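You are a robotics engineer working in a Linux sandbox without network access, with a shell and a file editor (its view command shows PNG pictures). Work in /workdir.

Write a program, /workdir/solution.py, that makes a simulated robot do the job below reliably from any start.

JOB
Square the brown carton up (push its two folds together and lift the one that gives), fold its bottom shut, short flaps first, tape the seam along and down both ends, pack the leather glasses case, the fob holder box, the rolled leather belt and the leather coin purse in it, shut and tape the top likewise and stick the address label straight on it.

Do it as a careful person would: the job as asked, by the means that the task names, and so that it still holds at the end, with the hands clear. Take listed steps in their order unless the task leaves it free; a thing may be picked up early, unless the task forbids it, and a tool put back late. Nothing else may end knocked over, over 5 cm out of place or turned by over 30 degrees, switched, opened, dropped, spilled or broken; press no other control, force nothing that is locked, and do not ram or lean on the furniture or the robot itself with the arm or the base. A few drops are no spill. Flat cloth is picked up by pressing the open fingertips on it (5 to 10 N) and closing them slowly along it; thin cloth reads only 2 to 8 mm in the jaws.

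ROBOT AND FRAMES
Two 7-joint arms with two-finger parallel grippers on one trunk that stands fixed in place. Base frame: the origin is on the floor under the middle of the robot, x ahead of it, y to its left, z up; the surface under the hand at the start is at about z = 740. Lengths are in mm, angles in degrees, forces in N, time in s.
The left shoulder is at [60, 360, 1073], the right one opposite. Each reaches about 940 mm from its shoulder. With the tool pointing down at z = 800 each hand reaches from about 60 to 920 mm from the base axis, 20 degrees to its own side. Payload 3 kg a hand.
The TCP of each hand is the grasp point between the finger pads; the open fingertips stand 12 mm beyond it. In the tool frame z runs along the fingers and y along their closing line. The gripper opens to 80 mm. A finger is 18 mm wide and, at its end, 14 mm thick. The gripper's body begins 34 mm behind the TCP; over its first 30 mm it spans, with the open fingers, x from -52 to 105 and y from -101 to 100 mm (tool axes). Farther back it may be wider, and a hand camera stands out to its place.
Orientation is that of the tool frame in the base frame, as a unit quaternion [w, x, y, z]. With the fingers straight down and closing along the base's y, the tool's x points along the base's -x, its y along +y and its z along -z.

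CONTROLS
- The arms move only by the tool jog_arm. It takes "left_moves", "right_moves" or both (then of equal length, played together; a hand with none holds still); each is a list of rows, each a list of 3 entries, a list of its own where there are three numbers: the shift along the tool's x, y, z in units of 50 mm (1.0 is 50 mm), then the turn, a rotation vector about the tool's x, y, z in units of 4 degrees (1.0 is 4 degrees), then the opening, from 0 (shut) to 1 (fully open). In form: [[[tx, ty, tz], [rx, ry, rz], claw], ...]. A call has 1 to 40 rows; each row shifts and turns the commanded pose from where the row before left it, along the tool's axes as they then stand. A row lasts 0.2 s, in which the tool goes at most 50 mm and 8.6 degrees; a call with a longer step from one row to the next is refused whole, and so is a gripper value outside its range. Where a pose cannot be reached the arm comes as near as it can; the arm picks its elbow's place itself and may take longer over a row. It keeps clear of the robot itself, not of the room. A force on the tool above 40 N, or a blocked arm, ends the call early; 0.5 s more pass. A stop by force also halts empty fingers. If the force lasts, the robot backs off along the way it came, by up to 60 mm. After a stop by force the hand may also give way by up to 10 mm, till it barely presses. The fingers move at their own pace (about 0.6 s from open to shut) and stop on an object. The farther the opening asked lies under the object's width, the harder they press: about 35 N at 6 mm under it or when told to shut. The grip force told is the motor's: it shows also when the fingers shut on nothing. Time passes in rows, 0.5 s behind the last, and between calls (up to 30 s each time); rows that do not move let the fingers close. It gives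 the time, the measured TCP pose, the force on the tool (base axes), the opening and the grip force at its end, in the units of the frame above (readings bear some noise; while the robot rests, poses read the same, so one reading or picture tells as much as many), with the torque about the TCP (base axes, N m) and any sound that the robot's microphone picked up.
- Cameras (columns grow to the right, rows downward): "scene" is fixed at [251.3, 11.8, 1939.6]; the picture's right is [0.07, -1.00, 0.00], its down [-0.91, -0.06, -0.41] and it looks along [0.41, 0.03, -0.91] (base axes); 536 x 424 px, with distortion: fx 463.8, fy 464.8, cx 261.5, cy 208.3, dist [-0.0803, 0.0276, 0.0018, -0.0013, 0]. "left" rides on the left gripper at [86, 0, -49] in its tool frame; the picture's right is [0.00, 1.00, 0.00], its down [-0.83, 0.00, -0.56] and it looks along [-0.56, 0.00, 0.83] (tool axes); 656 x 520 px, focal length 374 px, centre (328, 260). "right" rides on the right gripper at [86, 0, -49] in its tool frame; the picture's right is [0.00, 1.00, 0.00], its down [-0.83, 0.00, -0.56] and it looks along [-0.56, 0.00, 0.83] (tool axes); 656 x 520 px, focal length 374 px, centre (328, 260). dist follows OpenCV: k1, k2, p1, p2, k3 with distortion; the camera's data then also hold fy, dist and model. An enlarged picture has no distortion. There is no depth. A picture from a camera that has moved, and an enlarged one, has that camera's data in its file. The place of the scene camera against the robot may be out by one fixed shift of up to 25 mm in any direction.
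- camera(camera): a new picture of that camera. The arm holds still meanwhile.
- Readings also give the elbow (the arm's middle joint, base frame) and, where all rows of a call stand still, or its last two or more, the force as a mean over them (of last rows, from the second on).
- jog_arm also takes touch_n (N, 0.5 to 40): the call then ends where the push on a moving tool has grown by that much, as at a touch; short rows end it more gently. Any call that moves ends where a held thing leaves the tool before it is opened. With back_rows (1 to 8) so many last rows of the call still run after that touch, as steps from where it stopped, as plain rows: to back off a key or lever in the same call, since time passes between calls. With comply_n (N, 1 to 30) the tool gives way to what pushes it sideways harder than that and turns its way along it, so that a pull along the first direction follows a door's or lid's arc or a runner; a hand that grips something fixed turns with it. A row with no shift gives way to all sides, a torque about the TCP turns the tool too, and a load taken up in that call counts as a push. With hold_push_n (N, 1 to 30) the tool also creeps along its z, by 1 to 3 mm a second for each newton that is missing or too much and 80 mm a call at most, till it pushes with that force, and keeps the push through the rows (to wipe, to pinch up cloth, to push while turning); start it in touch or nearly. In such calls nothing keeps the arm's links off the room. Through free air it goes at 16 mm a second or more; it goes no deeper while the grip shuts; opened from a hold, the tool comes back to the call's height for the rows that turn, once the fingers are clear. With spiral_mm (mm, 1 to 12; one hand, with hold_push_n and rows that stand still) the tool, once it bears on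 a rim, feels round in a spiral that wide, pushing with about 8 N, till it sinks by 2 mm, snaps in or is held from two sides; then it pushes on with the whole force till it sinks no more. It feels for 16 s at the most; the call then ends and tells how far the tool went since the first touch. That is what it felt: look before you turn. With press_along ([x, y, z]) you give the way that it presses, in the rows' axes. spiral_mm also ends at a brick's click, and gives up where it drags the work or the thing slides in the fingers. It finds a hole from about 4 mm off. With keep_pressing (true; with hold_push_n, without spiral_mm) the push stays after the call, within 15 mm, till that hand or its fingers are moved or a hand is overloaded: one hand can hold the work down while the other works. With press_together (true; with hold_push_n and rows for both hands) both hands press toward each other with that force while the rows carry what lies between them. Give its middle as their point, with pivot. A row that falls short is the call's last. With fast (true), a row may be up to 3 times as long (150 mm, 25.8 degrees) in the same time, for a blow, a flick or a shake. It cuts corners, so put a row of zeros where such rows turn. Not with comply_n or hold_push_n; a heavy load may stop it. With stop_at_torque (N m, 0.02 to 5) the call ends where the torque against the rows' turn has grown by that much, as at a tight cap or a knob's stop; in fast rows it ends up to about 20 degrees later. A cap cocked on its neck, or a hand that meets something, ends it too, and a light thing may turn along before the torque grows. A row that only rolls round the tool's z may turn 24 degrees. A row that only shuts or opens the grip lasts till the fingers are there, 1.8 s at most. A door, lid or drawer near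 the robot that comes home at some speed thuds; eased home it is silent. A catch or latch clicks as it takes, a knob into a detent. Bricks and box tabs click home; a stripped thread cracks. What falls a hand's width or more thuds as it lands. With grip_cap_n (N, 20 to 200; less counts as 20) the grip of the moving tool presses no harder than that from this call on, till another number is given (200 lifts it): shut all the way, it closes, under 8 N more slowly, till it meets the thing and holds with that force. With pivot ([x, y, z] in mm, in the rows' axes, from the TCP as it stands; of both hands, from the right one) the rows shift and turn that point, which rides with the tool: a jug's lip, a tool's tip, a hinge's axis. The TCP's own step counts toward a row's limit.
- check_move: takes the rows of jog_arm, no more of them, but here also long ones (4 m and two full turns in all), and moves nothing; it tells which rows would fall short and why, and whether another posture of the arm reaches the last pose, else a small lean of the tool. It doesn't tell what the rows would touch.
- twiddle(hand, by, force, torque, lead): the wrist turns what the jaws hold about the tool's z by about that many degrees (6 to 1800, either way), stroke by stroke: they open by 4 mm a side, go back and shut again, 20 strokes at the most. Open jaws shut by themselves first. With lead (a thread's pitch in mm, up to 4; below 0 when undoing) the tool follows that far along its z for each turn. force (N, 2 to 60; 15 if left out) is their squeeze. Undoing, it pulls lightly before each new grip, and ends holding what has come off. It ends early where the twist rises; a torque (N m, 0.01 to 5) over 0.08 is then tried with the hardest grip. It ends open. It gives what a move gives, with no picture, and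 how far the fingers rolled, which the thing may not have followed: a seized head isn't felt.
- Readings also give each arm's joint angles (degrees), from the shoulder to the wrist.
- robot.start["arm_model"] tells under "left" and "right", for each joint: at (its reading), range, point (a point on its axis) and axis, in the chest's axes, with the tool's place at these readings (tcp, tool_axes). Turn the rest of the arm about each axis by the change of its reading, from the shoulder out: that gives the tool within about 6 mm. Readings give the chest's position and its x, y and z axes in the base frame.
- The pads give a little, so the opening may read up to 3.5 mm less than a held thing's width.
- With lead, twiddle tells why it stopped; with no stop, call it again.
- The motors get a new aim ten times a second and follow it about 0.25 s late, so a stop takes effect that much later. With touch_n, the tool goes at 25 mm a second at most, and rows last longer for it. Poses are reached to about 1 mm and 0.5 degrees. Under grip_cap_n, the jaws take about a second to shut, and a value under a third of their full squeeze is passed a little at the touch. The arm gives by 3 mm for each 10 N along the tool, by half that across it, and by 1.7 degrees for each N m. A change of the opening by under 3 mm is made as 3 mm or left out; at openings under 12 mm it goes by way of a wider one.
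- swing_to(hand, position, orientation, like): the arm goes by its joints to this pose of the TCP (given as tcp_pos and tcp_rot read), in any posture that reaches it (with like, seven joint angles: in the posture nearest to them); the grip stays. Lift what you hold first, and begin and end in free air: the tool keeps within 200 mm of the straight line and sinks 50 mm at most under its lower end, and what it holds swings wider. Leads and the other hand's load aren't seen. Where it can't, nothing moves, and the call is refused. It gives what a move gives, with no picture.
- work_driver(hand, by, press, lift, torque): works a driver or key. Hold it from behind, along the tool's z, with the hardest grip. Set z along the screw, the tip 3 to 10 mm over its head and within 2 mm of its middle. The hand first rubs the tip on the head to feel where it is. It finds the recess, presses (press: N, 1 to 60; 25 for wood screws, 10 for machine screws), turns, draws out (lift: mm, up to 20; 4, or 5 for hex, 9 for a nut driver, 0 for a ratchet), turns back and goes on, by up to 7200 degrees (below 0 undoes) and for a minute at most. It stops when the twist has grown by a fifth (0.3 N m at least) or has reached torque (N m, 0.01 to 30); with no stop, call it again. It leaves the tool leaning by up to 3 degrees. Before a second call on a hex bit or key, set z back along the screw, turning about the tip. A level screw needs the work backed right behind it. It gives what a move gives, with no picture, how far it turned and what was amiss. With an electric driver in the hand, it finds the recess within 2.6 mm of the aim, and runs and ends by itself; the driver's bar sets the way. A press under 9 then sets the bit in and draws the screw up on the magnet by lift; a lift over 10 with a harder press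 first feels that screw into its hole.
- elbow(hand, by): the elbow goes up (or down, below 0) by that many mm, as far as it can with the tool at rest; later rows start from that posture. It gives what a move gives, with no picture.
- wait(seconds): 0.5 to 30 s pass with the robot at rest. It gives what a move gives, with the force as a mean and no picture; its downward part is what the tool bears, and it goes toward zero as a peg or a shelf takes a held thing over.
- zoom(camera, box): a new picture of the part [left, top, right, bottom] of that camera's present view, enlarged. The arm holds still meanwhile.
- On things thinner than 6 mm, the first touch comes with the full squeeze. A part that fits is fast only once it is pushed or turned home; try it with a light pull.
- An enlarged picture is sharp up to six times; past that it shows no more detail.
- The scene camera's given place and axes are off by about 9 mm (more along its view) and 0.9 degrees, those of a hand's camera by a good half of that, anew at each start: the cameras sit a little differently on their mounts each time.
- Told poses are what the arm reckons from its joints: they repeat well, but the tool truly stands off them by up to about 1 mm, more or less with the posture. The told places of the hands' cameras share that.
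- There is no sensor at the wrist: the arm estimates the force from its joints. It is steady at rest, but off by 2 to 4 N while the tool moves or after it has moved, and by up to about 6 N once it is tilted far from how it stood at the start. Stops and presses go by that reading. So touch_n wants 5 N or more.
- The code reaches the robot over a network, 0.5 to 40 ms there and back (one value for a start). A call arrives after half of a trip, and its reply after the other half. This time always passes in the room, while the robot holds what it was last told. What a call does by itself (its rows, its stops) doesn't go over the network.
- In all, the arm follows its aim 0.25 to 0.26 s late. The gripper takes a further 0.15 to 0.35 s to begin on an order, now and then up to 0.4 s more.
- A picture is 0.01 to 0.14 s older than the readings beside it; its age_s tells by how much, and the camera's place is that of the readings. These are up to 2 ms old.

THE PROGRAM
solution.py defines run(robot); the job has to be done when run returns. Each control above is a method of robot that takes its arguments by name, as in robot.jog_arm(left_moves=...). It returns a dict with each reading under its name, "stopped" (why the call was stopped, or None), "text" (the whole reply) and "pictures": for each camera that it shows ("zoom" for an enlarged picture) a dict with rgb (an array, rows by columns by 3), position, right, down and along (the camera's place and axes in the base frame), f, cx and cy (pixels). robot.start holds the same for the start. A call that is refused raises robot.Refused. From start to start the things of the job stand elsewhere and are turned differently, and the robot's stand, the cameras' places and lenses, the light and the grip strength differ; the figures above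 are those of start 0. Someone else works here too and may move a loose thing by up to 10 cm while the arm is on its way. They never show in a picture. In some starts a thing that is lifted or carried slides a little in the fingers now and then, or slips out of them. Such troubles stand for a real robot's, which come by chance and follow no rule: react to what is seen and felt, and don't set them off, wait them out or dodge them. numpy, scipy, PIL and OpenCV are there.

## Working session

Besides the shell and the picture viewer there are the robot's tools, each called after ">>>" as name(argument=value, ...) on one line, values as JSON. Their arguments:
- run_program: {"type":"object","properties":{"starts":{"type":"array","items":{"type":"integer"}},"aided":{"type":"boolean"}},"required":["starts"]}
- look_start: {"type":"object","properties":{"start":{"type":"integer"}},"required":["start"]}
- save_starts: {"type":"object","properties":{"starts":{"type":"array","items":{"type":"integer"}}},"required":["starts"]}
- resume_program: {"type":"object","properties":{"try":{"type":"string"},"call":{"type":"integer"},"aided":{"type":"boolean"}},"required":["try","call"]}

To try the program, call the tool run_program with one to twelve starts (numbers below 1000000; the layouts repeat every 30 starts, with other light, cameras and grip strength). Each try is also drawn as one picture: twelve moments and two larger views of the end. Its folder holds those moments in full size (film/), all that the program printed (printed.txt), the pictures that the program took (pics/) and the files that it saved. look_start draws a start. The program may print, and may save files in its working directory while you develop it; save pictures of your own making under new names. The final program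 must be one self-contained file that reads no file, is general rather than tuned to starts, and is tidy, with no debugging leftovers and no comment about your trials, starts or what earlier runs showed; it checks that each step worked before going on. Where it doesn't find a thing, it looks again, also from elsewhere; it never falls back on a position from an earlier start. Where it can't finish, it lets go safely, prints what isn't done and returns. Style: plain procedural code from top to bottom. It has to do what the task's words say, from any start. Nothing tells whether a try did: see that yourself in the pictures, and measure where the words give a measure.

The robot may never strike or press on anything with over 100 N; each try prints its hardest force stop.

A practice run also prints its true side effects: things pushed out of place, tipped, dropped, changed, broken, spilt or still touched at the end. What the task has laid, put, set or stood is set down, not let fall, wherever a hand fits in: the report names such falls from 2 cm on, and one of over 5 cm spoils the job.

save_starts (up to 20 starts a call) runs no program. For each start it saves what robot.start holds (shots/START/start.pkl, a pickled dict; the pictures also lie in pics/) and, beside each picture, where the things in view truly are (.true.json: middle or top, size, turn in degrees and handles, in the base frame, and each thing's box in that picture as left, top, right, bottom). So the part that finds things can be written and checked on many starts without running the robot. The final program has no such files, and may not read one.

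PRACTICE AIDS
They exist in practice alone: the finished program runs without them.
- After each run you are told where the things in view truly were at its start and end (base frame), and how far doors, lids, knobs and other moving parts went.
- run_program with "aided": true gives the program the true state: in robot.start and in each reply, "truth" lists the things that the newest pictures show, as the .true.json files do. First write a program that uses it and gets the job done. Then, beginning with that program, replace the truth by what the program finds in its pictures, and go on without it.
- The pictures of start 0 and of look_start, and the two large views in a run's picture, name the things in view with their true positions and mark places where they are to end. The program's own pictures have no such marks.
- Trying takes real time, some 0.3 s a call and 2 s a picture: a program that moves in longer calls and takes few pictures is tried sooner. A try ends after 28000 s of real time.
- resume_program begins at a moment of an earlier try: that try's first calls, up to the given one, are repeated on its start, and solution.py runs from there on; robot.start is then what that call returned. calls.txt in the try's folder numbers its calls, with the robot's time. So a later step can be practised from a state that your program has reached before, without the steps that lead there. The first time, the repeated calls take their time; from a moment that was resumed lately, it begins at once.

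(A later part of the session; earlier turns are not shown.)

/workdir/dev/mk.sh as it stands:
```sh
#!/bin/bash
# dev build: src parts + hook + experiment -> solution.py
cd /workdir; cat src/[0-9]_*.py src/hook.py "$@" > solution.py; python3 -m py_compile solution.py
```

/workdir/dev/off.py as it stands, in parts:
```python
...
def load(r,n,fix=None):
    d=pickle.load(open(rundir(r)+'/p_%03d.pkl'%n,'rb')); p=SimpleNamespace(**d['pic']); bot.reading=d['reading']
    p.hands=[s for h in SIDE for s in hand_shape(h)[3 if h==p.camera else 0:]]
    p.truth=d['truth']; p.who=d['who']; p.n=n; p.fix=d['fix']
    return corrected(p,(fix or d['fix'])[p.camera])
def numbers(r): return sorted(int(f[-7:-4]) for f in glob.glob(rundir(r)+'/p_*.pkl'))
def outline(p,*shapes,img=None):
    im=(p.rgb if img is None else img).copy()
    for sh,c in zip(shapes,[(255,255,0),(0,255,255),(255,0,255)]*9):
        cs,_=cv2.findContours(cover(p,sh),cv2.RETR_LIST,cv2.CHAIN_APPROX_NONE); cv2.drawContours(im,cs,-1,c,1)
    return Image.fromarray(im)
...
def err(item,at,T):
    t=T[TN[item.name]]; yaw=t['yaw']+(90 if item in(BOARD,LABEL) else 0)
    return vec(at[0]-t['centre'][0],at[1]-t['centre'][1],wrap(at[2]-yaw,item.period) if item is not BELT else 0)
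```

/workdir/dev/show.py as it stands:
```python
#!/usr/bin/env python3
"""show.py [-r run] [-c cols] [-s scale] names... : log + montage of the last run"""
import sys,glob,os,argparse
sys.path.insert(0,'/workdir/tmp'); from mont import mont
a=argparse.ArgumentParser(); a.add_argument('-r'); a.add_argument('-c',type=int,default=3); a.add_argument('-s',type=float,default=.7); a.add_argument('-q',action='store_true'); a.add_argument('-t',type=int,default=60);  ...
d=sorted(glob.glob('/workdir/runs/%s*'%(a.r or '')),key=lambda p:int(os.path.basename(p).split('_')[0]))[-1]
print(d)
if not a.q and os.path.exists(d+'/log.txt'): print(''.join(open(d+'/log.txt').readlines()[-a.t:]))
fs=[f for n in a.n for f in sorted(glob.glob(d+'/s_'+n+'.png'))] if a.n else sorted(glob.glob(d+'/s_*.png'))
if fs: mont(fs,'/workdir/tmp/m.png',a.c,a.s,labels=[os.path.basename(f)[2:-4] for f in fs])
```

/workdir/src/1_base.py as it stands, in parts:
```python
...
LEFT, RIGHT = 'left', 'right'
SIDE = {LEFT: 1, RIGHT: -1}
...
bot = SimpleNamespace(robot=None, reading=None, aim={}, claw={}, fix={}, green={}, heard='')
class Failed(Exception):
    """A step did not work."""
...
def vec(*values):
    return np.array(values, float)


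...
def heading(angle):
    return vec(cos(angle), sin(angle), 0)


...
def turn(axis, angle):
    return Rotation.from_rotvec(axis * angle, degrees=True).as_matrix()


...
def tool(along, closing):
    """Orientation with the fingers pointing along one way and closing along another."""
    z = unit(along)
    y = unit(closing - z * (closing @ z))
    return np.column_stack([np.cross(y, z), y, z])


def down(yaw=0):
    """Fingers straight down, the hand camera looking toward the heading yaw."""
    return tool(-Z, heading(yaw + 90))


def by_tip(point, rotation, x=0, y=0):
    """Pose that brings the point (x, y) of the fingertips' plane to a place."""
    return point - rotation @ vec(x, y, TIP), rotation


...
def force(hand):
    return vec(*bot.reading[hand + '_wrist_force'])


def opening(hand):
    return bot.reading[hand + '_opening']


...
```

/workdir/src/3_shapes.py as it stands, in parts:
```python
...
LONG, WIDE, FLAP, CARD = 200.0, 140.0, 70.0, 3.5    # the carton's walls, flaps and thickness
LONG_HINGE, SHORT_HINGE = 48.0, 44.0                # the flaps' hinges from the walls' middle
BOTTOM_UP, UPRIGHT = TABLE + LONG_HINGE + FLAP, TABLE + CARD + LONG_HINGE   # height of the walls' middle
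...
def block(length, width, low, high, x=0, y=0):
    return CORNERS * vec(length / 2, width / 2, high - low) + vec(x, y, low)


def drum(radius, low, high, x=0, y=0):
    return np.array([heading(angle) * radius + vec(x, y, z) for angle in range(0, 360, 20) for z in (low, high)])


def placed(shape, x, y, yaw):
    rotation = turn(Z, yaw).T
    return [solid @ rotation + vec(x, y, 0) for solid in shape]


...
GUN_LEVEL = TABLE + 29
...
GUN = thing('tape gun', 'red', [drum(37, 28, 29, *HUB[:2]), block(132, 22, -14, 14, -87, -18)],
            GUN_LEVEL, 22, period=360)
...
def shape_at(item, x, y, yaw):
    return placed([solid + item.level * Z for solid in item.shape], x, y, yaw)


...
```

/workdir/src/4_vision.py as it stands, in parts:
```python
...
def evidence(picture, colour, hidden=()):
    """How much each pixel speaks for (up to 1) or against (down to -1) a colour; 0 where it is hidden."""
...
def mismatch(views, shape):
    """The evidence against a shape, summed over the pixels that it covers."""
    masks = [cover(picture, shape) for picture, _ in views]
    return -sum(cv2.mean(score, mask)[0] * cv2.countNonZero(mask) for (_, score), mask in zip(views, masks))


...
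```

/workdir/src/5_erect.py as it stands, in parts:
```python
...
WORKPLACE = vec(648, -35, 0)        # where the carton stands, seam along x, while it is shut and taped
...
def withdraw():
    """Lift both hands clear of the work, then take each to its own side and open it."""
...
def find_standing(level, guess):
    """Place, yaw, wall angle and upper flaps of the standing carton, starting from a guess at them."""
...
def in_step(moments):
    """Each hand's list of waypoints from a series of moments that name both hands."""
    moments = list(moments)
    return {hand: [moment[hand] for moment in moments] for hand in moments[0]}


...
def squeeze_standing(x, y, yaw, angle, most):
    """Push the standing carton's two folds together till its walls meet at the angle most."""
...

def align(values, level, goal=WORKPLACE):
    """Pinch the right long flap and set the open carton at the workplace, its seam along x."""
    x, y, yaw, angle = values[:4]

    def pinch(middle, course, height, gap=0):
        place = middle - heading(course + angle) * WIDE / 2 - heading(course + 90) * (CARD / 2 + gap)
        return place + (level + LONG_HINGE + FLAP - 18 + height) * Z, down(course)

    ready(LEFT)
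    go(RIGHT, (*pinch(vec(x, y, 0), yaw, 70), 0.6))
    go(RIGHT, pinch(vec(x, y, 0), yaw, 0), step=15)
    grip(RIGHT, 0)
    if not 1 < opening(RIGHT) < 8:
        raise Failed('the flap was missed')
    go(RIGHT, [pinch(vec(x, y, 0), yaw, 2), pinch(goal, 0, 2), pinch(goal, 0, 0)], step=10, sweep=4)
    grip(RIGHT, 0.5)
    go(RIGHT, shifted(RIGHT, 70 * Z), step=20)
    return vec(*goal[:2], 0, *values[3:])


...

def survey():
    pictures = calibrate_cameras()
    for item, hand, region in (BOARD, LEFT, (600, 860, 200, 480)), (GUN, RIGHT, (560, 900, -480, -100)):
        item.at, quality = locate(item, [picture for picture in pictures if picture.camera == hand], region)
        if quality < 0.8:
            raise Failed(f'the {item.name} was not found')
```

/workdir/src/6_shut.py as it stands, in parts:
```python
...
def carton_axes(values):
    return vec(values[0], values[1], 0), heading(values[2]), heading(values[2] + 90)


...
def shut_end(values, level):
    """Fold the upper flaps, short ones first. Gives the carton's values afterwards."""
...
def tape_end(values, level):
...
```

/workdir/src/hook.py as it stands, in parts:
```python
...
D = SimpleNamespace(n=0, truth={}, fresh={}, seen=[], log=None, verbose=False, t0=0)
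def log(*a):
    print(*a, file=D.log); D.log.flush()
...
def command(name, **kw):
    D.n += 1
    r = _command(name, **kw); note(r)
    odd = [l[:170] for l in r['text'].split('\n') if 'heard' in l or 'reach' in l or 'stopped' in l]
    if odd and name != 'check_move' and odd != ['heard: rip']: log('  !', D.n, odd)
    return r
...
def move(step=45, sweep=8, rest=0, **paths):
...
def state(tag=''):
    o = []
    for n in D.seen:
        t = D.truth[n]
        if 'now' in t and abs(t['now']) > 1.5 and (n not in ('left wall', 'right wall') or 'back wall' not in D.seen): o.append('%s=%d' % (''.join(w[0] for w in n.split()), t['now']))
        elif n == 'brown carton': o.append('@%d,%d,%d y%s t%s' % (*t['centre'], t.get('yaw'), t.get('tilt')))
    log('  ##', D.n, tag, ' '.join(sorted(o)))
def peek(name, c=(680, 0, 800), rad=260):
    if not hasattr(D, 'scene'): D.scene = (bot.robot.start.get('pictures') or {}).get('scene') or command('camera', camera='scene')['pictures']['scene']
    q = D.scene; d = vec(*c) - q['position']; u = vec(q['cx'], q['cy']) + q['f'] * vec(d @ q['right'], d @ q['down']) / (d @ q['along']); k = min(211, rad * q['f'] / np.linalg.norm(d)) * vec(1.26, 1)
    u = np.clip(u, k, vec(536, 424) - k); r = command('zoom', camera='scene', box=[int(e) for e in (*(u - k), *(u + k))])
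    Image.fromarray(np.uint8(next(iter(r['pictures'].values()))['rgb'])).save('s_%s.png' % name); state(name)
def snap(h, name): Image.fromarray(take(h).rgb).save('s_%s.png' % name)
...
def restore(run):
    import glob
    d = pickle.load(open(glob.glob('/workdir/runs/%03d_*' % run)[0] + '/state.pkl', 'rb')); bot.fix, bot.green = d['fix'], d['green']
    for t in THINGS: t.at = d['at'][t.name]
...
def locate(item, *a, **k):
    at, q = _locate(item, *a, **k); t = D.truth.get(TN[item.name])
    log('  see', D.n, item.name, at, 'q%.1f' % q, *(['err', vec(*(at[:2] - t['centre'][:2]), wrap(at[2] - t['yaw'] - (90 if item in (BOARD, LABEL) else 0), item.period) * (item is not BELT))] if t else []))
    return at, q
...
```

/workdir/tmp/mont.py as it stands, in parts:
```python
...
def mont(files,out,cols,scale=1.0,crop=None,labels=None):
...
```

>>> resume_program(try="061_start4", call=121, aided=true)

```text
start 4: the program ran to its end; ended at 245 s after 20 calls; force stops 0; side effects: none; picture: runs/062_start4/film.png
truly, at the start (base frame, mm): brown carton middle [712.0, 93.0, 742.0], turned -81.0 degrees; leather glasses case middle [825.0, 335.0, 761.0], turned -93.0 degrees; brown carton inside top [670.0, 86.0, 813.0], turned -81.0 degrees; fob holder box middle [730.0, 335.0, 763.0], turned -86.0 degrees; rolled leather belt middle [635.0, 385.0, 760.0], turned 120.0 degrees; leather coin purse middle [638.0, 285.0, 757.0], turned -2.0 degrees; address label middle [773.0, -411.0, 815.0], turned -112.0 degrees; brown carton back bottom flap middle [650.0, -58.0, 751.0], turned to 0.0 degrees (shut 90.0, open 0.0); brown carton right bottom flap middle [659.0, -88.0, 744.0], turned to -0.0 degrees (shut 90.0, open 0.0); brown carton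 back wall middle [733.0, -46.0, 751.0], turned to 178.0 degrees (shut 90.0, open 0.0); red tape gun middle [725.0, -253.0, 769.0], turned 3.0 degrees; brown carton front bottom flap middle [629.0, 80.0, 742.0], turned to 0.0 degrees (shut 90.0, open 0.0); brown carton left bottom flap middle [628.0, 110.0, 748.0], turned to 0.0 degrees (shut 90.0, open 0.0); brown carton back top flap middle [816.0, -33.0, 751.0], turned to 0.0 degrees (shut 90.0, open 0.0); brown carton left wall middle [707.0, 122.0, 748.0], turned to 2.0 degrees (shut 90.0, open 0.0)
truly, at the end (base frame, mm): brown carton middle [651.0, 36.0, 859.0], turned -180.0 degrees; leather glasses case middle [825.0, 335.0, 761.0], turned -93.0 degrees; fob holder box middle [730.0, 335.0, 763.0], turned -86.0 degrees; rolled leather belt middle [635.0, 385.0, 760.0], turned 120.0 degrees; leather coin purse middle [638.0, 285.0, 757.0], turned -2.0 degrees; address label middle [773.0, -411.0, 815.0], turned -112.0 degrees; brown carton right bottom flap middle [581.0, -36.0, 921.0], turned to 60.2 degrees (shut 90.0, open 0.0); brown carton left bottom flap middle [723.0, -36.0, 922.0], turned to 57.5 degrees (shut 90.0, open 0.0); brown carton right wall middle [550.0, -36.0, 859.0], turned to 90.1 degrees (shut 90.0, open 0.0); brown carton back bottom flap middle [652.0, -108.0, 943.0], turned to -1.1 degrees (shut 90.0, open 0.0); brown carton front bottom flap middle [651.0, 37.0, 943.0], turned to -1.1 degrees (shut 90.0, open 0.0); brown carton left wall middle [753.0, -36.0, 859.0], turned to 90.1 degrees (shut 90.0, open 0.0); brown carton back wall middle [652.0, -108.0, 859.0], turned to 89.9 degrees (shut 90.0, open 0.0); brown carton right top flap middle [550.0, -36.0, 779.0], turned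 to 0.1 degrees (shut 90.0, open 0.0); brown carton left top flap middle [753.0, -36.0, 779.0], turned to 0.0 degrees (shut 90.0, open 0.0); brown carton front top flap middle [651.0, 36.0, 775.0], turned to 0.3 degrees (shut 90.0, open 0.0)
truly, parts that move: brown carton back bottom flap turns from 90 (shut) to 0 (open) degrees: 0 at the start, -6.7 to 0.2 on the way, -1.1 at the end; brown carton right bottom flap turns from 90 (shut) to 0 (open) degrees: -0 at the start, -0 to 120.4 on the way, 60.2 at the end; brown carton back wall turns from 90 (shut) to 0 (open) degrees: 178 at the start, 45 to 178 on the way, 89.9 at the end; brown carton front bottom flap turns from 90 (shut) to 0 (open) degrees: 0 at the start, -4.4 to 0 on the way, -1.1 at the end; brown carton left bottom flap turns from 90 (shut) to 0 (open) degrees: 0 at the start, 0 to 115.1 on the way, 57.5 at the end; brown carton back top flap turns from 90 (shut) to 0 (open) degrees: 0 at the start, 0 to 0.3 on the way, 0.3 at the end; brown carton left wall turns from 90 (shut) to 0 (open) degrees: 2 at the start, 2 to 135 on the way, 90.1 at the end; brown carton left top flap turns from 90 (shut) to 0 (open) degrees: 0 at the start, 0 to 0 on the way, 0 at the end
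```

```bash
cd /workdir; python3 dev/show.py -t 200 | cut -c1-190 | tail -n 22
```

```text
7 fold_short_flaps:753 r (818 -58 988) e(0 -1 2) F(2 1 0) o80 
  ## 8  @658,36,859 y180.0 t90 bw=95
9 fold_short_flaps:754 l (499 -21 971) e(0 -1 1) F(-3 0 1) o80 
9 fold_short_flaps:754 r (799 -57 984) e(1 -0 3) F(4 1 1) o80 
  ## 10  @659,36,859 y180.0 t90 bw=96 lbf=5 rbf=5
11 fold_short_flaps:754 l (516 -21 950) e(0 -2 6) F(-3 -1 9) o80 
11 fold_short_flaps:754 r (784 -57 959) e(1 -1 8) F(4 2 10) o80 
  ## 12  @659,35,859 y180.0 t90 bw=96 lbf=28 rbf=30
13 fold_short_flaps:754 l (532 -20 925) e(2 -1 9) F(-1 2 14) o80 
13 fold_short_flaps:754 r (773 -55 927) e(1 -1 10) F(4 0 11) o80 
  ## 14  @658,36,859 y179.0 t90 bbf=-4 bw=94 fbf=-4 lbf=71 rbf=72
15 fold_short_flaps:754 l (535 -20 905) e(0 -0 4) F(-0 0 7) o80 
15 fold_short_flaps:754 r (768 -55 907) e(1 -1 6) F(1 -1 7) o80 
  ## 16  @657,36,859 y179.0 t90 bw=92 lbf=115 rbf=120
17 fold_short_flaps:755 l (528 -21 944) e(0 -1 1) F(-0 1 -1) o80 
17 fold_short_flaps:755 r (774 -55 945) e(-0 -0 2) F(1 0 0) o80 
  ## 18  @651,36,859 y-180.0 t90 bw=89 lbf=57 rbf=60
19 fold_short_flaps:755 l (509 -20 1015) e(-0 -1 1) F(1 2 -1) o80 
19 fold_short_flaps:755 r (789 -57 1027) e(0 -0 2) F(1 1 0) o80 
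  ## 20  @651,36,859 y-180.0 t90 bw=89 lbf=57 rbf=60
real s 17 robot s 245 calls 20
```

```bash
cd /workdir; cat > dev/x3.py <<'EOF'
def main():
    restore(61); D.verbose=True
    values=vec(651,-37,0,84,3,1,0,0); level=BOTTOM_UP
    middle, seam, left = carton_axes(values)
    def fingers(inward, up, lean=0):
        moment = {}
        for hand, end in (LEFT, -1), (RIGHT, 1):
            point = middle + end * ((LONG / 2 - inward) * seam - 15 * left)
            point[2] = level + SHORT_HINGE + up
            rotation = turn(seam, 12 * end) @ turn(left, -lean * (end > 0)) @ tool(-Z, -end * seam)
            moment[hand] = (*by_tip(point, rotation, y=47), 1)
        return moment
    withdraw()
    move(**fingers(-24, 105, 15))
    move(**fingers(-24, 60, 15), step=25)
    move(**in_step([fingers(-5, 56, 15), fingers(12, 30, 10), fingers(26, 3), fingers(28, -4)]), step=6)
    for h in SIDE: log(bot.reading[h+'_torque'])
    snap(LEFT,'l'); snap(RIGHT,'r'); state()
    for k in range(4):
        command('wait',seconds=1); snap(LEFT,'l%d'%k); state(); log(force(LEFT),force(RIGHT))
EOF
dev/mk.sh dev/x3.py
```

```text
(no output)
```

>>> resume_program(try="061_start4", call=121, aided=true)

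```text
start 4: the program ran to its end; ended at 247 s after 14 calls; force stops 0; side effects: carton left bottom is still touched; carton right bottom is still touched; picture: runs/063_start4/film.png
truly, at the start (base frame, mm): brown carton middle [712.0, 93.0, 742.0], turned -81.0 degrees; leather glasses case middle [825.0, 335.0, 761.0], turned -93.0 degrees; brown carton inside top [670.0, 86.0, 813.0], turned -81.0 degrees; fob holder box middle [730.0, 335.0, 763.0], turned -86.0 degrees; rolled leather belt middle [635.0, 385.0, 760.0], turned 120.0 degrees; leather coin purse middle [638.0, 285.0, 757.0], turned -2.0 degrees; address label middle [773.0, -411.0, 815.0], turned -112.0 degrees; brown carton back bottom flap middle [650.0, -58.0, 751.0], turned to 0.0 degrees (shut 90.0, open 0.0); brown carton right bottom flap middle [659.0, -88.0, 744.0], turned to -0.0 degrees (shut 90.0, open 0.0); brown carton back wall middle [733.0, -46.0, 751.0], turned to 178.0 degrees (shut 90.0, open 0.0); red tape gun middle [725.0, -253.0, 769.0], turned 3.0 degrees; brown carton front bottom flap middle [629.0, 80.0, 742.0], turned to 0.0 degrees (shut 90.0, open 0.0); brown carton left bottom flap middle [628.0, 110.0, 748.0], turned to 0.0 degrees (shut 90.0, open 0.0); brown carton back top flap middle [816.0, -33.0, 751.0], turned to 0.0 degrees (shut 90.0, open 0.0); brown carton left wall middle [707.0, 122.0, 748.0], turned to 2.0 degrees (shut 90.0, open 0.0)
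truly, at the end (base frame, mm): brown carton middle [661.0, 35.0, 859.0], turned 179.0 degrees; leather glasses case middle [825.0, 335.0, 761.0], turned -93.0 degrees; brown carton inside top [659.0, -37.0, 901.0], turned 179.0 degrees; fob holder box middle [730.0, 335.0, 763.0], turned -86.0 degrees; rolled leather belt middle [635.0, 385.0, 760.0], turned 120.0 degrees; leather coin purse middle [638.0, 285.0, 757.0], turned -2.0 degrees; address label middle [773.0, -411.0, 815.0], turned -112.0 degrees; brown carton left bottom flap middle [722.0, -36.0, 913.0], turned to 74.1 degrees (shut 90.0, open 0.0); brown carton right bottom flap middle [586.0, -37.0, 913.0], turned to 74.5 degrees (shut 90.0, open 0.0); brown carton right wall middle [552.0, -34.0, 859.0], turned to 85.6 degrees (shut 90.0, open 0.0); brown carton left wall middle [756.0, -39.0, 859.0], turned to 85.6 degrees (shut 90.0, open 0.0); brown carton back bottom flap middle [647.0, -113.0, 942.0], turned to -7.4 degrees (shut 90.0, open 0.0); brown carton front bottom flap middle [661.0, 39.0, 942.0], turned to -7.0 degrees (shut 90.0, open 0.0); brown carton right top flap middle [552.0, -34.0, 779.0], turned to 0.1 degrees (shut 90.0, open 0.0); brown carton left top flap middle [756.0, -39.0, 779.0], turned to 0.0 degrees (shut 90.0, open 0.0); brown carton back wall middle [647.0, -108.0, 859.0], turned to 94.4 degrees (shut 90.0, open 0.0)
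truly, parts that move: brown carton back bottom flap turns from 90 (shut) to 0 (open) degrees: 0 at the start, -7.4 to 0 on the way, -7.4 at the end; brown carton right bottom flap turns from 90 (shut) to 0 (open) degrees: -0 at the start, -0 to 74.5 on the way, 74.5 at the end; brown carton back wall turns from 90 (shut) to 0 (open) degrees: 178 at the start, 94.4 to 178 on the way, 94.4 at the end; brown carton front bottom flap turns from 90 (shut) to 0 (open) degrees: 0 at the start, -7 to 0 on the way, -7 at the end; brown carton left bottom flap turns from 90 (shut) to 0 (open) degrees: 0 at the start, 0 to 74.1 on the way, 74.1 at the end; brown carton back top flap turns from 90 (shut) to 0 (open) degrees: 0 at the start, 0 to 0.8 on the way, 0.8 at the end; brown carton left wall turns from 90 (shut) to 0 (open) degrees: 2 at the start, 2 to 85.6 on the way, 85.6 at the end; brown carton right wall turns from 90 (shut) to 0 (open) degrees: 84.1 at the start, 84.1 to 85.6 on the way, 85.6 at the end
```

```bash
cd /workdir; python3 dev/show.py -t 14 -s 0.9 -c 2 l r | cut -c1-190
```

```text
/workdir/runs/063_start4
4 main:1061 l (533 -21 924) e(1 -2 14) F(-7 3 26) o79 
4 main:1061 r (772 -56 926) e(2 -2 16) F(4 -1 22) o80 
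[0.18, -1.35, -0.05]
[-0.2, 1.0, 0.27]
  ## 6  @661,35,859 y179.0 t90 bbf=-7 bw=94 fbf=-7 lbf=71 rbf=72
  ## 8  @661,35,859 y179.0 t90 bbf=-7 bw=94 fbf=-7 lbf=72 rbf=72
[-6.1  3.1 24.6] [ 4.3 -1.3 21.7]
  ## 10  @661,35,859 y179.0 t90 bbf=-7 bw=94 fbf=-7 lbf=73 rbf=73
[-5.8  3.1 24.3] [ 4.1 -1.4 21.5]
  ## 12  @661,35,859 y179.0 t90 bbf=-7 bw=94 fbf=-7 lbf=73 rbf=74
[-5.6  3.1 24. ] [ 4.  -1.5 21.2]
  ## 14  @661,35,859 y179.0 t90 bbf=-7 bw=94 fbf=-7 lbf=74 rbf=74
[-5.2  3.  23.6] [ 4.  -1.6 20.9]
real s 19 robot s 247 calls 14
```

View /workdir/tmp/m.png

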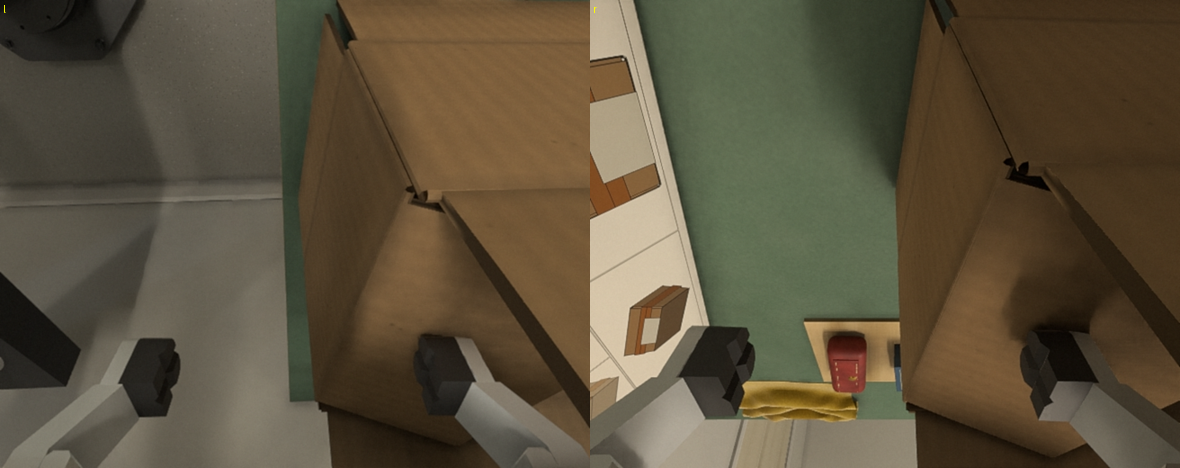

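```bash
cd /workdir; python3 - <<'EOF'
s=open('src/5_erect.py').read()
a=s.index('def align'); b=s.index('def survey')
s=s[:a]+'''def align(values, level):
    """Pinch both long flaps and set the open carton square at the workplace, its seam along x."""
    goal = vec(*WORKPLACE, 91 if level == BOTTOM_UP else values[3], *values[4:])

    def pinch(at, height):
        x, y, yaw, angle = at[:4]
        offset = heading(yaw + angle) * WIDE / 2 + heading(yaw + 90) * CARD / 2 + heading(yaw) * 55
        return {hand: (vec(x, y, level + LONG_HINGE + FLAP - 18 + height) + side * offset, down(yaw), 0.5)
                for hand, side in SIDE.items()}

    def shut(moment):
        return {hand: (*goal[:2], 0) for hand, goal in moment.items()}

    withdraw()
    move(**pinch(values, 70))
    move(**pinch(values, 0), step=15)
    move(**shut(pinch(values, 0)), rest=3)
    if not all(1 < opening(hand) < 8 for hand in SIDE):
        raise Failed('a flap was missed')
    move(**in_step([shut(pinch(values + (goal - values) * part, 3)) for part in np.linspace(0, 1, 9)]
                   + [shut(pinch(goal, -1))]), step=10, sweep=4, rest=1)
    move(**pinch(goal, -1), rest=2)
    move(**pinch(goal, 70), step=20)
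    return goal


def square_carton(values):
    """Fold the standing tube beyond square, so that it springs back to square, and align it."""
    most = 132
    for _ in range(6):
        values = find_standing(BOTTOM_UP, values)
        if (abs(values[:4] - (*WORKPLACE, 90)) < (8, 10, 4, 2.5)).all():
            return values
        if values[3] < 83:
            values = squeeze_standing(*values[:4], most)
            most = 137
        else:
            values = align(values, BOTTOM_UP)
    raise Failed('the carton did not stay square')


'''+s[b:]
open('src/5_erect.py','w').write(s)
EOF
grep -n "camera" runs/061*/calls.txt | sed -n 15,30p | tr '\n' ' '
cat > dev/x3.py <<'EOF'
def main():
    restore(61)
    v=square_carton(vec(646,-1,47,87,0,0,0,0)); peek('square')
    v=shut_end(v,BOTTOM_UP); peek('shut')
    D.verbose=True
    v=tape_end(v,BOTTOM_UP); peek('taped')
EOF
dev/mk.sh dev/x3.py
```

```text
41:41 63.9 s camera 42:42 64.0 s camera 52:52 91.7 s camera 53:53 91.8 s camera 66:66 119.9 s camera 67:67 119.9 s camera 81:81 158.1 s camera 82:82 158.1 s camera 95:95 189.5 s camera 96:96 189.5 s camera 107:107 210.0 s camera 108:108 210.0 s camera 119:119 228.2 s camera 120:120 228.2 s camera 
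```

>>> resume_program(try="061_start4", call=82, aided=true)

```text
start 4: the program ran to its end; ended at 281 s after 74 calls; force stops 0; side effects: none; picture: runs/064_start4/film.png
truly, at the start (base frame, mm): brown carton middle [712.0, 93.0, 742.0], turned -81.0 degrees; leather glasses case middle [825.0, 335.0, 761.0], turned -93.0 degrees; brown carton inside top [670.0, 86.0, 813.0], turned -81.0 degrees; fob holder box middle [730.0, 335.0, 763.0], turned -86.0 degrees; rolled leather belt middle [635.0, 385.0, 760.0], turned 120.0 degrees; leather coin purse middle [638.0, 285.0, 757.0], turned -2.0 degrees; address label middle [773.0, -411.0, 815.0], turned -112.0 degrees; brown carton back bottom flap middle [650.0, -58.0, 751.0], turned to 0.0 degrees (shut 90.0, open 0.0); brown carton right bottom flap middle [659.0, -88.0, 744.0], turned to -0.0 degrees (shut 90.0, open 0.0); brown carton back wall middle [733.0, -46.0, 751.0], turned to 178.0 degrees (shut 90.0, open 0.0); red tape gun middle [725.0, -253.0, 769.0], turned 3.0 degrees; brown carton front bottom flap middle [629.0, 80.0, 742.0], turned to 0.0 degrees (shut 90.0, open 0.0); brown carton left bottom flap middle [628.0, 110.0, 748.0], turned to 0.0 degrees (shut 90.0, open 0.0); brown carton back top flap middle [816.0, -33.0, 751.0], turned to 0.0 degrees (shut 90.0, open 0.0); brown carton left wall middle [707.0, 122.0, 748.0], turned to 2.0 degrees (shut 90.0, open 0.0)
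truly, at the end (base frame, mm): brown carton middle [650.0, 37.0, 859.0], turned -178.0 degrees; leather glasses case middle [825.0, 335.0, 761.0], turned -93.0 degrees; brown carton inside top [652.0, -34.0, 901.0], turned -178.0 degrees; fob holder box middle [730.0, 335.0, 763.0], turned -86.0 degrees; rolled leather belt middle [635.0, 385.0, 760.0], turned 120.0 degrees; leather coin purse middle [638.0, 285.0, 757.0], turned -2.0 degrees; address label middle [773.0, -411.0, 815.0], turned -112.0 degrees; brown carton back bottom flap middle [645.0, -106.0, 943.0], turned to 0.2 degrees (shut 90.0, open 0.0); brown carton front bottom flap middle [650.0, 37.0, 943.0], turned to 0.2 degrees (shut 90.0, open 0.0); brown carton left bottom flap middle [750.0, -32.0, 939.0], turned to 0.0 degrees (shut 90.0, open 0.0); brown carton right bottom flap middle [546.0, -37.0, 939.0], turned to -0.0 degrees (shut 90.0, open 0.0); brown carton back wall middle [645.0, -106.0, 859.0], turned to 93.6 degrees (shut 90.0, open 0.0); brown carton left wall middle [750.0, -32.0, 859.0], turned to 86.4 degrees (shut 90.0, open 0.0); brown carton right wall middle [546.0, -37.0, 859.0], turned to 86.4 degrees (shut 90.0, open 0.0); brown carton back top flap middle [645.0, -106.0, 775.0], turned to 0.4 degrees (shut 90.0, open 0.0); brown carton front top flap middle [650.0, 37.0, 775.0], turned to 0.9 degrees (shut 90.0, open 0.0)
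truly, parts that move: brown carton back bottom flap turns from 90 (shut) to 0 (open) degrees: 0 at the start, -6.7 to 0.5 on the way, 0.2 at the end; brown carton right bottom flap turns from 90 (shut) to 0 (open) degrees: -0 at the start, -0 to -0 on the way, -0 at the end; brown carton back wall turns from 90 (shut) to 0 (open) degrees: 178 at the start, 50.5 to 178 on the way, 93.6 at the end; brown carton front bottom flap turns from 90 (shut) to 0 (open) degrees: 0 at the start, -0.1 to 0.5 on the way, 0.2 at the end; brown carton left bottom flap turns from 90 (shut) to 0 (open) degrees: 0 at the start, 0 to 0 on the way, 0 at the end; brown carton back top flap turns from 90 (shut) to 0 (open) degrees: 0 at the start, 0 to 0.5 on the way, 0.4 at the end; brown carton left wall turns from 90 (shut) to 0 (open) degrees: 2 at the start, 2 to 129.5 on the way, 86.4 at the end; brown carton left top flap turns from 90 (shut) to 0 (open) degrees: 0 at the start, 0 to 0 on the way, 0 at the end
```

```bash
cd /workdir; python3 dev/show.py -t 100 | cut -c1-190
```

```text
/workdir/runs/064_start4
  see 5 standing [645  -1  47  87   1   0   1   2] q1.5 err [-0.4 -0.5] yaw -0.6 ang 86
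  see 17 standing [648 -36   2  86   3   0   1   0] q1.5 err [-0.2 -0.8] yaw -0.2 ang 86
  see 29 standing [648 -36   1  86   3   0   1   0] q1.5 err [ 0.4 -0.6] yaw 0.2 ang 86
  see 41 standing [648 -36   2  86   3   0   1   0] q1.5 err [ 0.5 -0.8] yaw -0.1 ang 86
  see 53 standing [650 -36   2  86   4   0   0   0] q1.5 err [ 0.4 -0.6] yaw 0.6 ang 86
  see 65 standing [649 -36   2  85   4   0   0   0] q1.5 err [ 0.  -1.2] yaw 0.6 ang 86
FAILED the carton did not stay square
  ## 74 fail @650,37,859 y-178.0 t90 bw=93
real s 123 robot s 281 calls 74
```

```bash
cd /workdir; python3 - <<'EOF'
s=open('src/5_erect.py').read()
s=s.replace("    most = 132\n","    most = 135\n").replace("if values[3] < 83:","if values[3] < 87.5:").replace("91 if level == BOTTOM_UP","90.5 if level == BOTTOM_UP")
open('src/5_erect.py','w').write(s)
EOF
sed -i 's/vec(646,-1,47,87,0,0,0,0)/vec(642,-5,90,38,0,0,0,0)/' dev/x3.py
dev/mk.sh dev/x3.py
```

```text
(no output)
```

>>> resume_program(try="061_start4", call=67, aided=true)

```text
start 4: the program ran to its end; ended at 324 s after 92 calls; force stops 0; side effects: tape gun is still touched; picture: runs/065_start4/film.png
truly, at the start (base frame, mm): brown carton middle [712.0, 93.0, 742.0], turned -81.0 degrees; leather glasses case middle [825.0, 335.0, 761.0], turned -93.0 degrees; brown carton inside top [670.0, 86.0, 813.0], turned -81.0 degrees; fob holder box middle [730.0, 335.0, 763.0], turned -86.0 degrees; rolled leather belt middle [635.0, 385.0, 760.0], turned 120.0 degrees; leather coin purse middle [638.0, 285.0, 757.0], turned -2.0 degrees; address label middle [773.0, -411.0, 815.0], turned -112.0 degrees; brown carton back bottom flap middle [650.0, -58.0, 751.0], turned to 0.0 degrees (shut 90.0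, open 0.0); brown carton right bottom flap middle [659.0, -88.0, 744.0], turned to -0.0 degrees (shut 90.0, open 0.0); brown carton back wall middle [733.0, -46.0, 751.0], turned to 178.0 degrees (shut 90.0, open 0.0); red tape gun middle [725.0, -253.0, 769.0], turned 3.0 degrees; brown carton front bottom flap middle [629.0, 80.0, 742.0], turned to 0.0 degrees (shut 90.0, open 0.0); brown carton left bottom flap middle [628.0, 110.0, 748.0], turned to 0.0 degrees (shut 90.0, open 0.0); brown carton back top flap middle [816.0, -33.0, 751.0], turned to 0.0 degrees (shut 90.0, open 0.0); brown carton left wall middle [707.0, 122.0, 748.0], turned to 2.0 degrees (shut 90.0, open 0.0)
truly, at the end (base frame, mm): brown carton middle [362.0, 96.0, 2.0], turned -19.0 degrees; leather glasses case middle [825.0, 335.0, 761.0], turned -93.0 degrees; brown carton inside top [348.0, 56.0, 73.0], turned -19.0 degrees; fob holder box middle [730.0, 335.0, 763.0], turned -86.0 degrees; rolled leather belt middle [635.0, 385.0, 760.0], turned 120.0 degrees; leather coin purse middle [638.0, 285.0, 757.0], turned -2.0 degrees; address label middle [773.0, -411.0, 815.0], turned -112.0 degrees; red tape gun middle [514.0, -51.0, 971.0], turned -19.0 degrees; carton leaflet middle [1044.0, 41.0, 873.0], turned -105.0 degrees; order board middle [730.0, 335.0, 743.0], turned -90.0 degrees; label feeder middle [797.0, -421.0, 777.0], turned -112.0 degrees
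truly, parts that move: brown carton back bottom flap turns from 90 (shut) to 0 (open) degrees: 0 at the start, -6.7 to 90.3 on the way, 83.4 at the end; brown carton right bottom flap turns from 90 (shut) to 0 (open) degrees: -0 at the start, -0 to 121.1 on the way, 89.3 at the end; brown carton back wall turns from 90 (shut) to 0 (open) degrees: 178 at the start, 45 to 178 on the way, 89.9 at the end; brown carton front bottom flap turns from 90 (shut) to 0 (open) degrees: 0 at the start, -1.5 to 90.3 on the way, 85 at the end; brown carton left bottom flap turns from 90 (shut) to 0 (open) degrees: 0 at the start, 0 to 117.8 on the way, 89.3 at the end; brown carton back top flap turns from 90 (shut) to 0 (open) degrees: 0 at the start, -0.8 to 1.9 on the way, 0.9 at the end; brown carton left wall turns from 90 (shut) to 0 (open) degrees: 2 at the start, 2 to 135 on the way, 89.5 at the end; brown carton left top flap turns from 90 (shut) to 0 (open) degrees: 0 at the start, 0 to 0 on the way, 0 at the end
```

```bash
cd /workdir; python3 dev/show.py -t 100 | cut -c1-190
```

```text
/workdir/runs/065_start4
  see 5 standing [642  -6  90  38   1   1   1   0] q1.7 err [ 0.8 -0.4] yaw -0.1 ang 38
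  see 20 standing [647  -1  44  92   0   2   2   0] q1.5 err [ 0.5 -0.8] yaw -0.9 ang 91
  see 32 standing [649 -36   1  90   4   1   0   0] q1.5 err [ 0.6 -0.9] yaw 0.5 ang 90
  ## 34 square @648,37,859 y-180.0 t90 bw=90
38 fold_short_flaps:756 l (534 -19 905) e(2 1 4) F(-0 -2 8) o80 
38 fold_short_flaps:756 r (765 -52 904) e(0 1 3) F(-0 1 5) o80 
  see 44 standing [651 -36   2  90   2  57  -1  66] q1.6 err [ 0.3 -0.2] yaw -0.1 ang 90 lb=58 rb=60
48 fold_long_flaps:791 l (650 -10 906) e(-0 -1 3) F(1 1 6) o80 
49 fold_long_flaps:792 r (695 -66 973) e(0 0 5) F(-1 -0 7) o0 
51 fold_long_flaps:794 r (694 -39 923) e(1 -1 6) F(1 1 12) o0 
56 fold_long_flaps:799 l (652 -30 924) e(1 3 7) F(-3 7 10) o0 
  see 63 standing [654 -36   2  90  40  90  45  90] q1.7 err [ 0.2 -0.8] yaw 0.0 ang 90 bb=39 fb=45 lb=86 rb=86
  ## 64 shut @652,36,859 y-178.0 t90 bbf=39 bw=90 fbf=45 lbf=86 rbf=86
65 withdraw:500 l (606 239 1183) e(-0 -1 0) F(0 -0 1) o80 
65 withdraw:500 r (606 -240 1182) e(-0 -0 -1) F(1 1 1) o80 
68 pick_gun:834 r (630 -276 886) e(-1 -1 -1) F(0 1 -1) o56 
  see 69 tape gun [ 722.3 -252.     3.3] q1.5 err [-2.7  1.   0.3]
70 pick_gun:836 r (664 -273 815) e(0 -0 1) F(1 1 0) o56 
71 pick_gun:837 r (685 -273 770) e(-0 -1 0) F(-1 1 -0) o56 
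72 pick_gun:838 r (685 -273 769) e(-0 -1 0) F(-1 0 -1) o22 
74 pick_gun:843 r (686 -272 819) e(0 -0 0) F(0 2 -5) o22 
76 lay_tape:868 r (742 -190 1123) e(1 -0 -0) F(2 4 -2) o22 
77 lay_tape:869 l (585 -39 986) e(-0 -0 0) F(1 -0 1) o80 
78 lay_tape:870 l (587 -41 927) e(1 -2 8) F(-1 -0 14) o79 
79 lay_tape:871 r (810 -31 1051) e(-0 0 0) F(2 2 -2) o22 
81 lay_tape:873 r (799 -32 1051) e(1 -1 1) F(7 2 -1) o22 
82 lay_tape:874 r (750 -34 1101) e(3 -1 4) F(12 4 -0) o26 
  ! 83 ['heard: snap, thud, thud']
83 lay_tape:876 l (633 193 1014) e(1 0 0) F(0 0 -0) o80 
85 lay_tape:877 r (473 -44 1079) e(-1 -1 -1) F(2 3 -3) o22 
86 lay_tape:878 l (716 -35 951) e(1 -1 2) F(0 2 1) o80 
87 lay_tape:879 l (717 -35 921) e(2 -1 4) F(-0 0 2) o80 
88 lay_tape:880 r (438 -45 984) e(-1 -1 -1) F(3 4 -3) o22 
89 lay_tape:884 r (456 -44 996) e(-0 -1 -1) F(2 3 -3) o22 
90 lay_tape:884 r (467 -44 1002) e(-1 -1 -0) F(2 3 -3) o22 
  ! 91 ['right hand out of reach, approached as far as the arm can: row 4 (row 4: the arm would meet the other arm; short by 3.0 mm and 1.0 degrees)']
  FAIL lay_tape:884 [  26   -4    0  146  107   50 -175] [ 474.3  -43.5 1004. ] F [ 2.5  2.7 -2.9]
FAILED a pose was out of reach
  ## 92 fail @362,96,2 y-19.0 t0
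real s 201 robot s 324 calls 92
```

```bash
cd /workdir; cat > tmp/v2.py <<'EOF'
exec(open('/workdir/dev/off.py').read())
ims=[]
for n in (69,73,75,80):
    p=load(65,n); t=p.truth.get('red tape gun'); print(n,p.who,t and (t['centre'],t['yaw'],t.get('tilt')))
    if n<75:
        sh=shape_at(GUN,*t['centre'][:2],t['yaw']); ims.append(outline(p,sh))
    else: ims.append(Image.fromarray(p.rgb))
    ims[-1].save('/workdir/tmp/g%d.png'%n)
mont(['/workdir/tmp/g%d.png'%n for n in (69,73,75,80)],'/workdir/tmp/m.png',2,.9)
print(t)
EOF
python3 tmp/v2.py
```

```text
69 pick_gun:835 ([725.0, -253.0, 769.0], 3.0, 0)
73 pick_gun:842 ([725.0, -253.0, 769.0], 3.0, 0)
75 pick_gun:844 ([725.0, -253.0, 819.0], 3.0, 0)
80 lay_tape:872 ([828.0, -30.0, 1010.0], 19.0, 90)
{'name': 'red tape gun', 'centre': [828.0, -30.0, 1010.0], 'size': [307.0, 125.0, 58.0], 'yaw': 19.0, 'tilt': 90, 'foot_top_z': [856.0, 1164.0], 'handles': [[810.0, -30.0, 1103.0]]}
```

View /workdir/tmp/m.png

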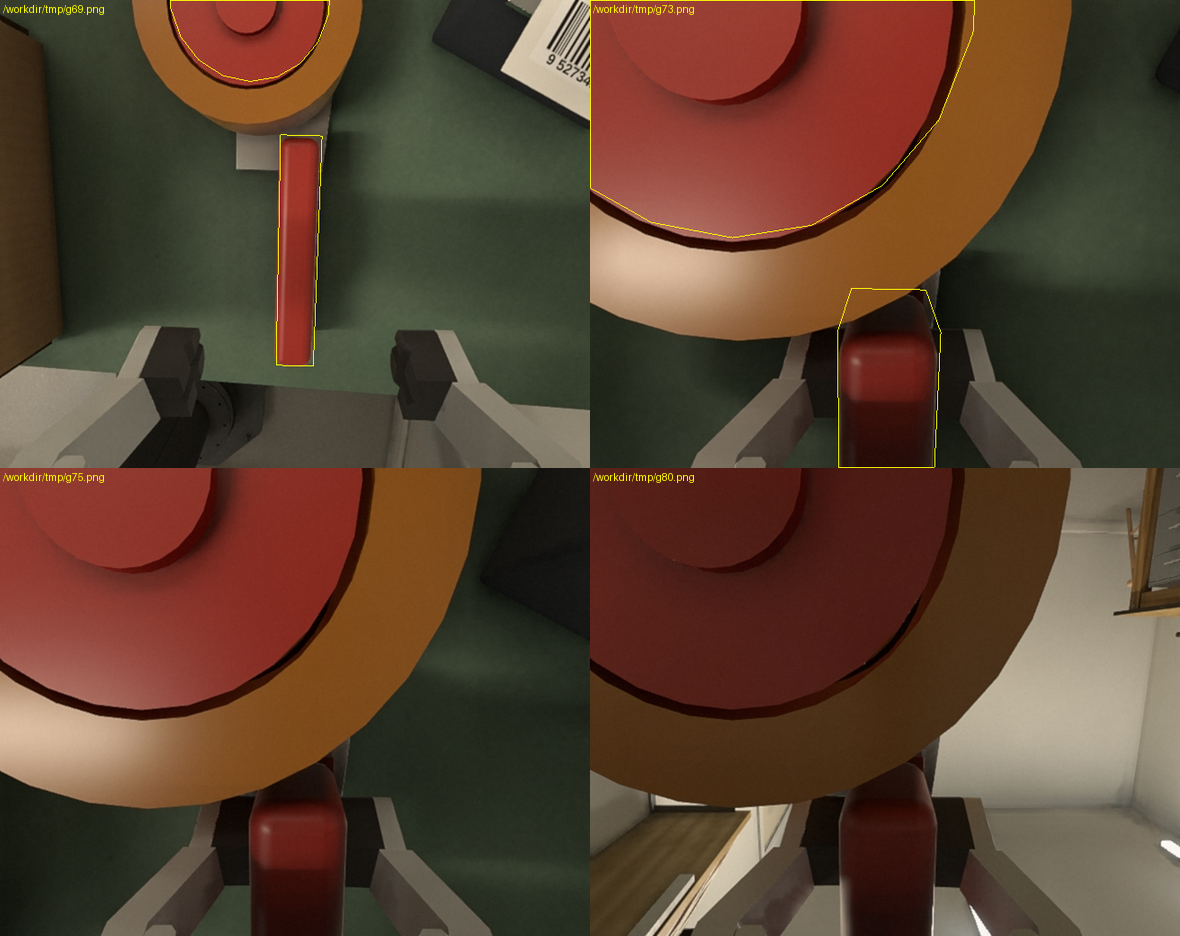

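```bash
cd /workdir; cat > tmp/v3.py <<'EOF'
exec(open('/workdir/dev/off.py').read())
def gm(hx,hy,r,x0,x1,y,w): return [drum(r,28,29,hx,hy), np.vstack([block(x1-x0,w,-9,9,(x0+x1)/2,y),block(x1-x0-6,w-8,-14,14,(x0+x1)/2,y)])]
data=[]
for r,fixn in ((50,None),(61,None),(53,None),(65,None)):
    ns=numbers(r); fx=load(r,ns[-1]).fix
    for n in ns:
        p=load(r,n,fx); t=p.truth.get('red tape gun')
        if p.camera=='right' and t and t['centre'][2]==769 and (p.who.startswith('calib') or (p.who.startswith('pick') and p.place[2]>900)): data.append((r,n,p,evidence(p,'red'),t))
print([(d[0],d[1]) for d in data])
def cost(v): return sum(mismatch([(p,e)],placed([s+GUN_LEVEL*Z for s in gm(*v)],*t['centre'][:2],t['yaw'])) for _,_,p,e,t in data)
v=vec(38.5,7.5,38,-153,-21,-18,22)
res=minimize(cost,v,method='Nelder-Mead',options=dict(initial_simplex=v+np.vstack([0*v,2*np.eye(7)]),xatol=.05,fatol=1e9,maxfev=500)); print(res.x)
GUN.shape=gm(*res.x)
for r in 50,61,53,65:
    d=[x for x in data if x[0]==r]; at,q=locate(GUN,[x[2] for x in d],(560,900,-480,-100)); print(r,len(d),err(GUN,at,{'red tape gun':d[0][4]}),q)
EOF
python3 tmp/v3.py
```

```text
[(61, 17), (61, 19), (61, 21), (61, 23), (61, 25), (61, 27), (53, 32), (65, 69)]
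[  35.3    9.1   36.7 -152.3  -22.4  -17.3   22.3]Traceback (most recent call last):
  File "/workdir/tmp/v3.py", line 15, in <module>
    d=[x for x in data if x[0]==r]; at,q=locate(GUN,[x[2] for x in d],(560,900,-480,-100)); print(r,len(d),err(GUN,at,{'red tape gun':d[0][4]}),q)
                                         ~~~~~~^^^^^^^^^^^^^^^^^^^^^^^^^^^^^^^^^^^^^^^^^^^
  File "/workdir/src/4_vision.py", line 110, in locate
    rough = search(views, model, item.level + item.top, range(-90, item.period - 90, 10), region)
  File "/workdir/src/4_vision.py", line 96, in search
    scores = cv2.matchTemplate(plan, np.float32(mask / mask.sum() - 0.6 * rim / rim.sum()), cv2.TM_CCORR)
cv2.error: OpenCV(4.12.0) /io/opencv/modules/imgproc/src/templmatch.cpp:1168: error: (-215:Assertion failed) (depth == CV_8U || depth == CV_32F) && type == _templ.type() && _img.dims() <= 2 in function 'matchTemplate'
```

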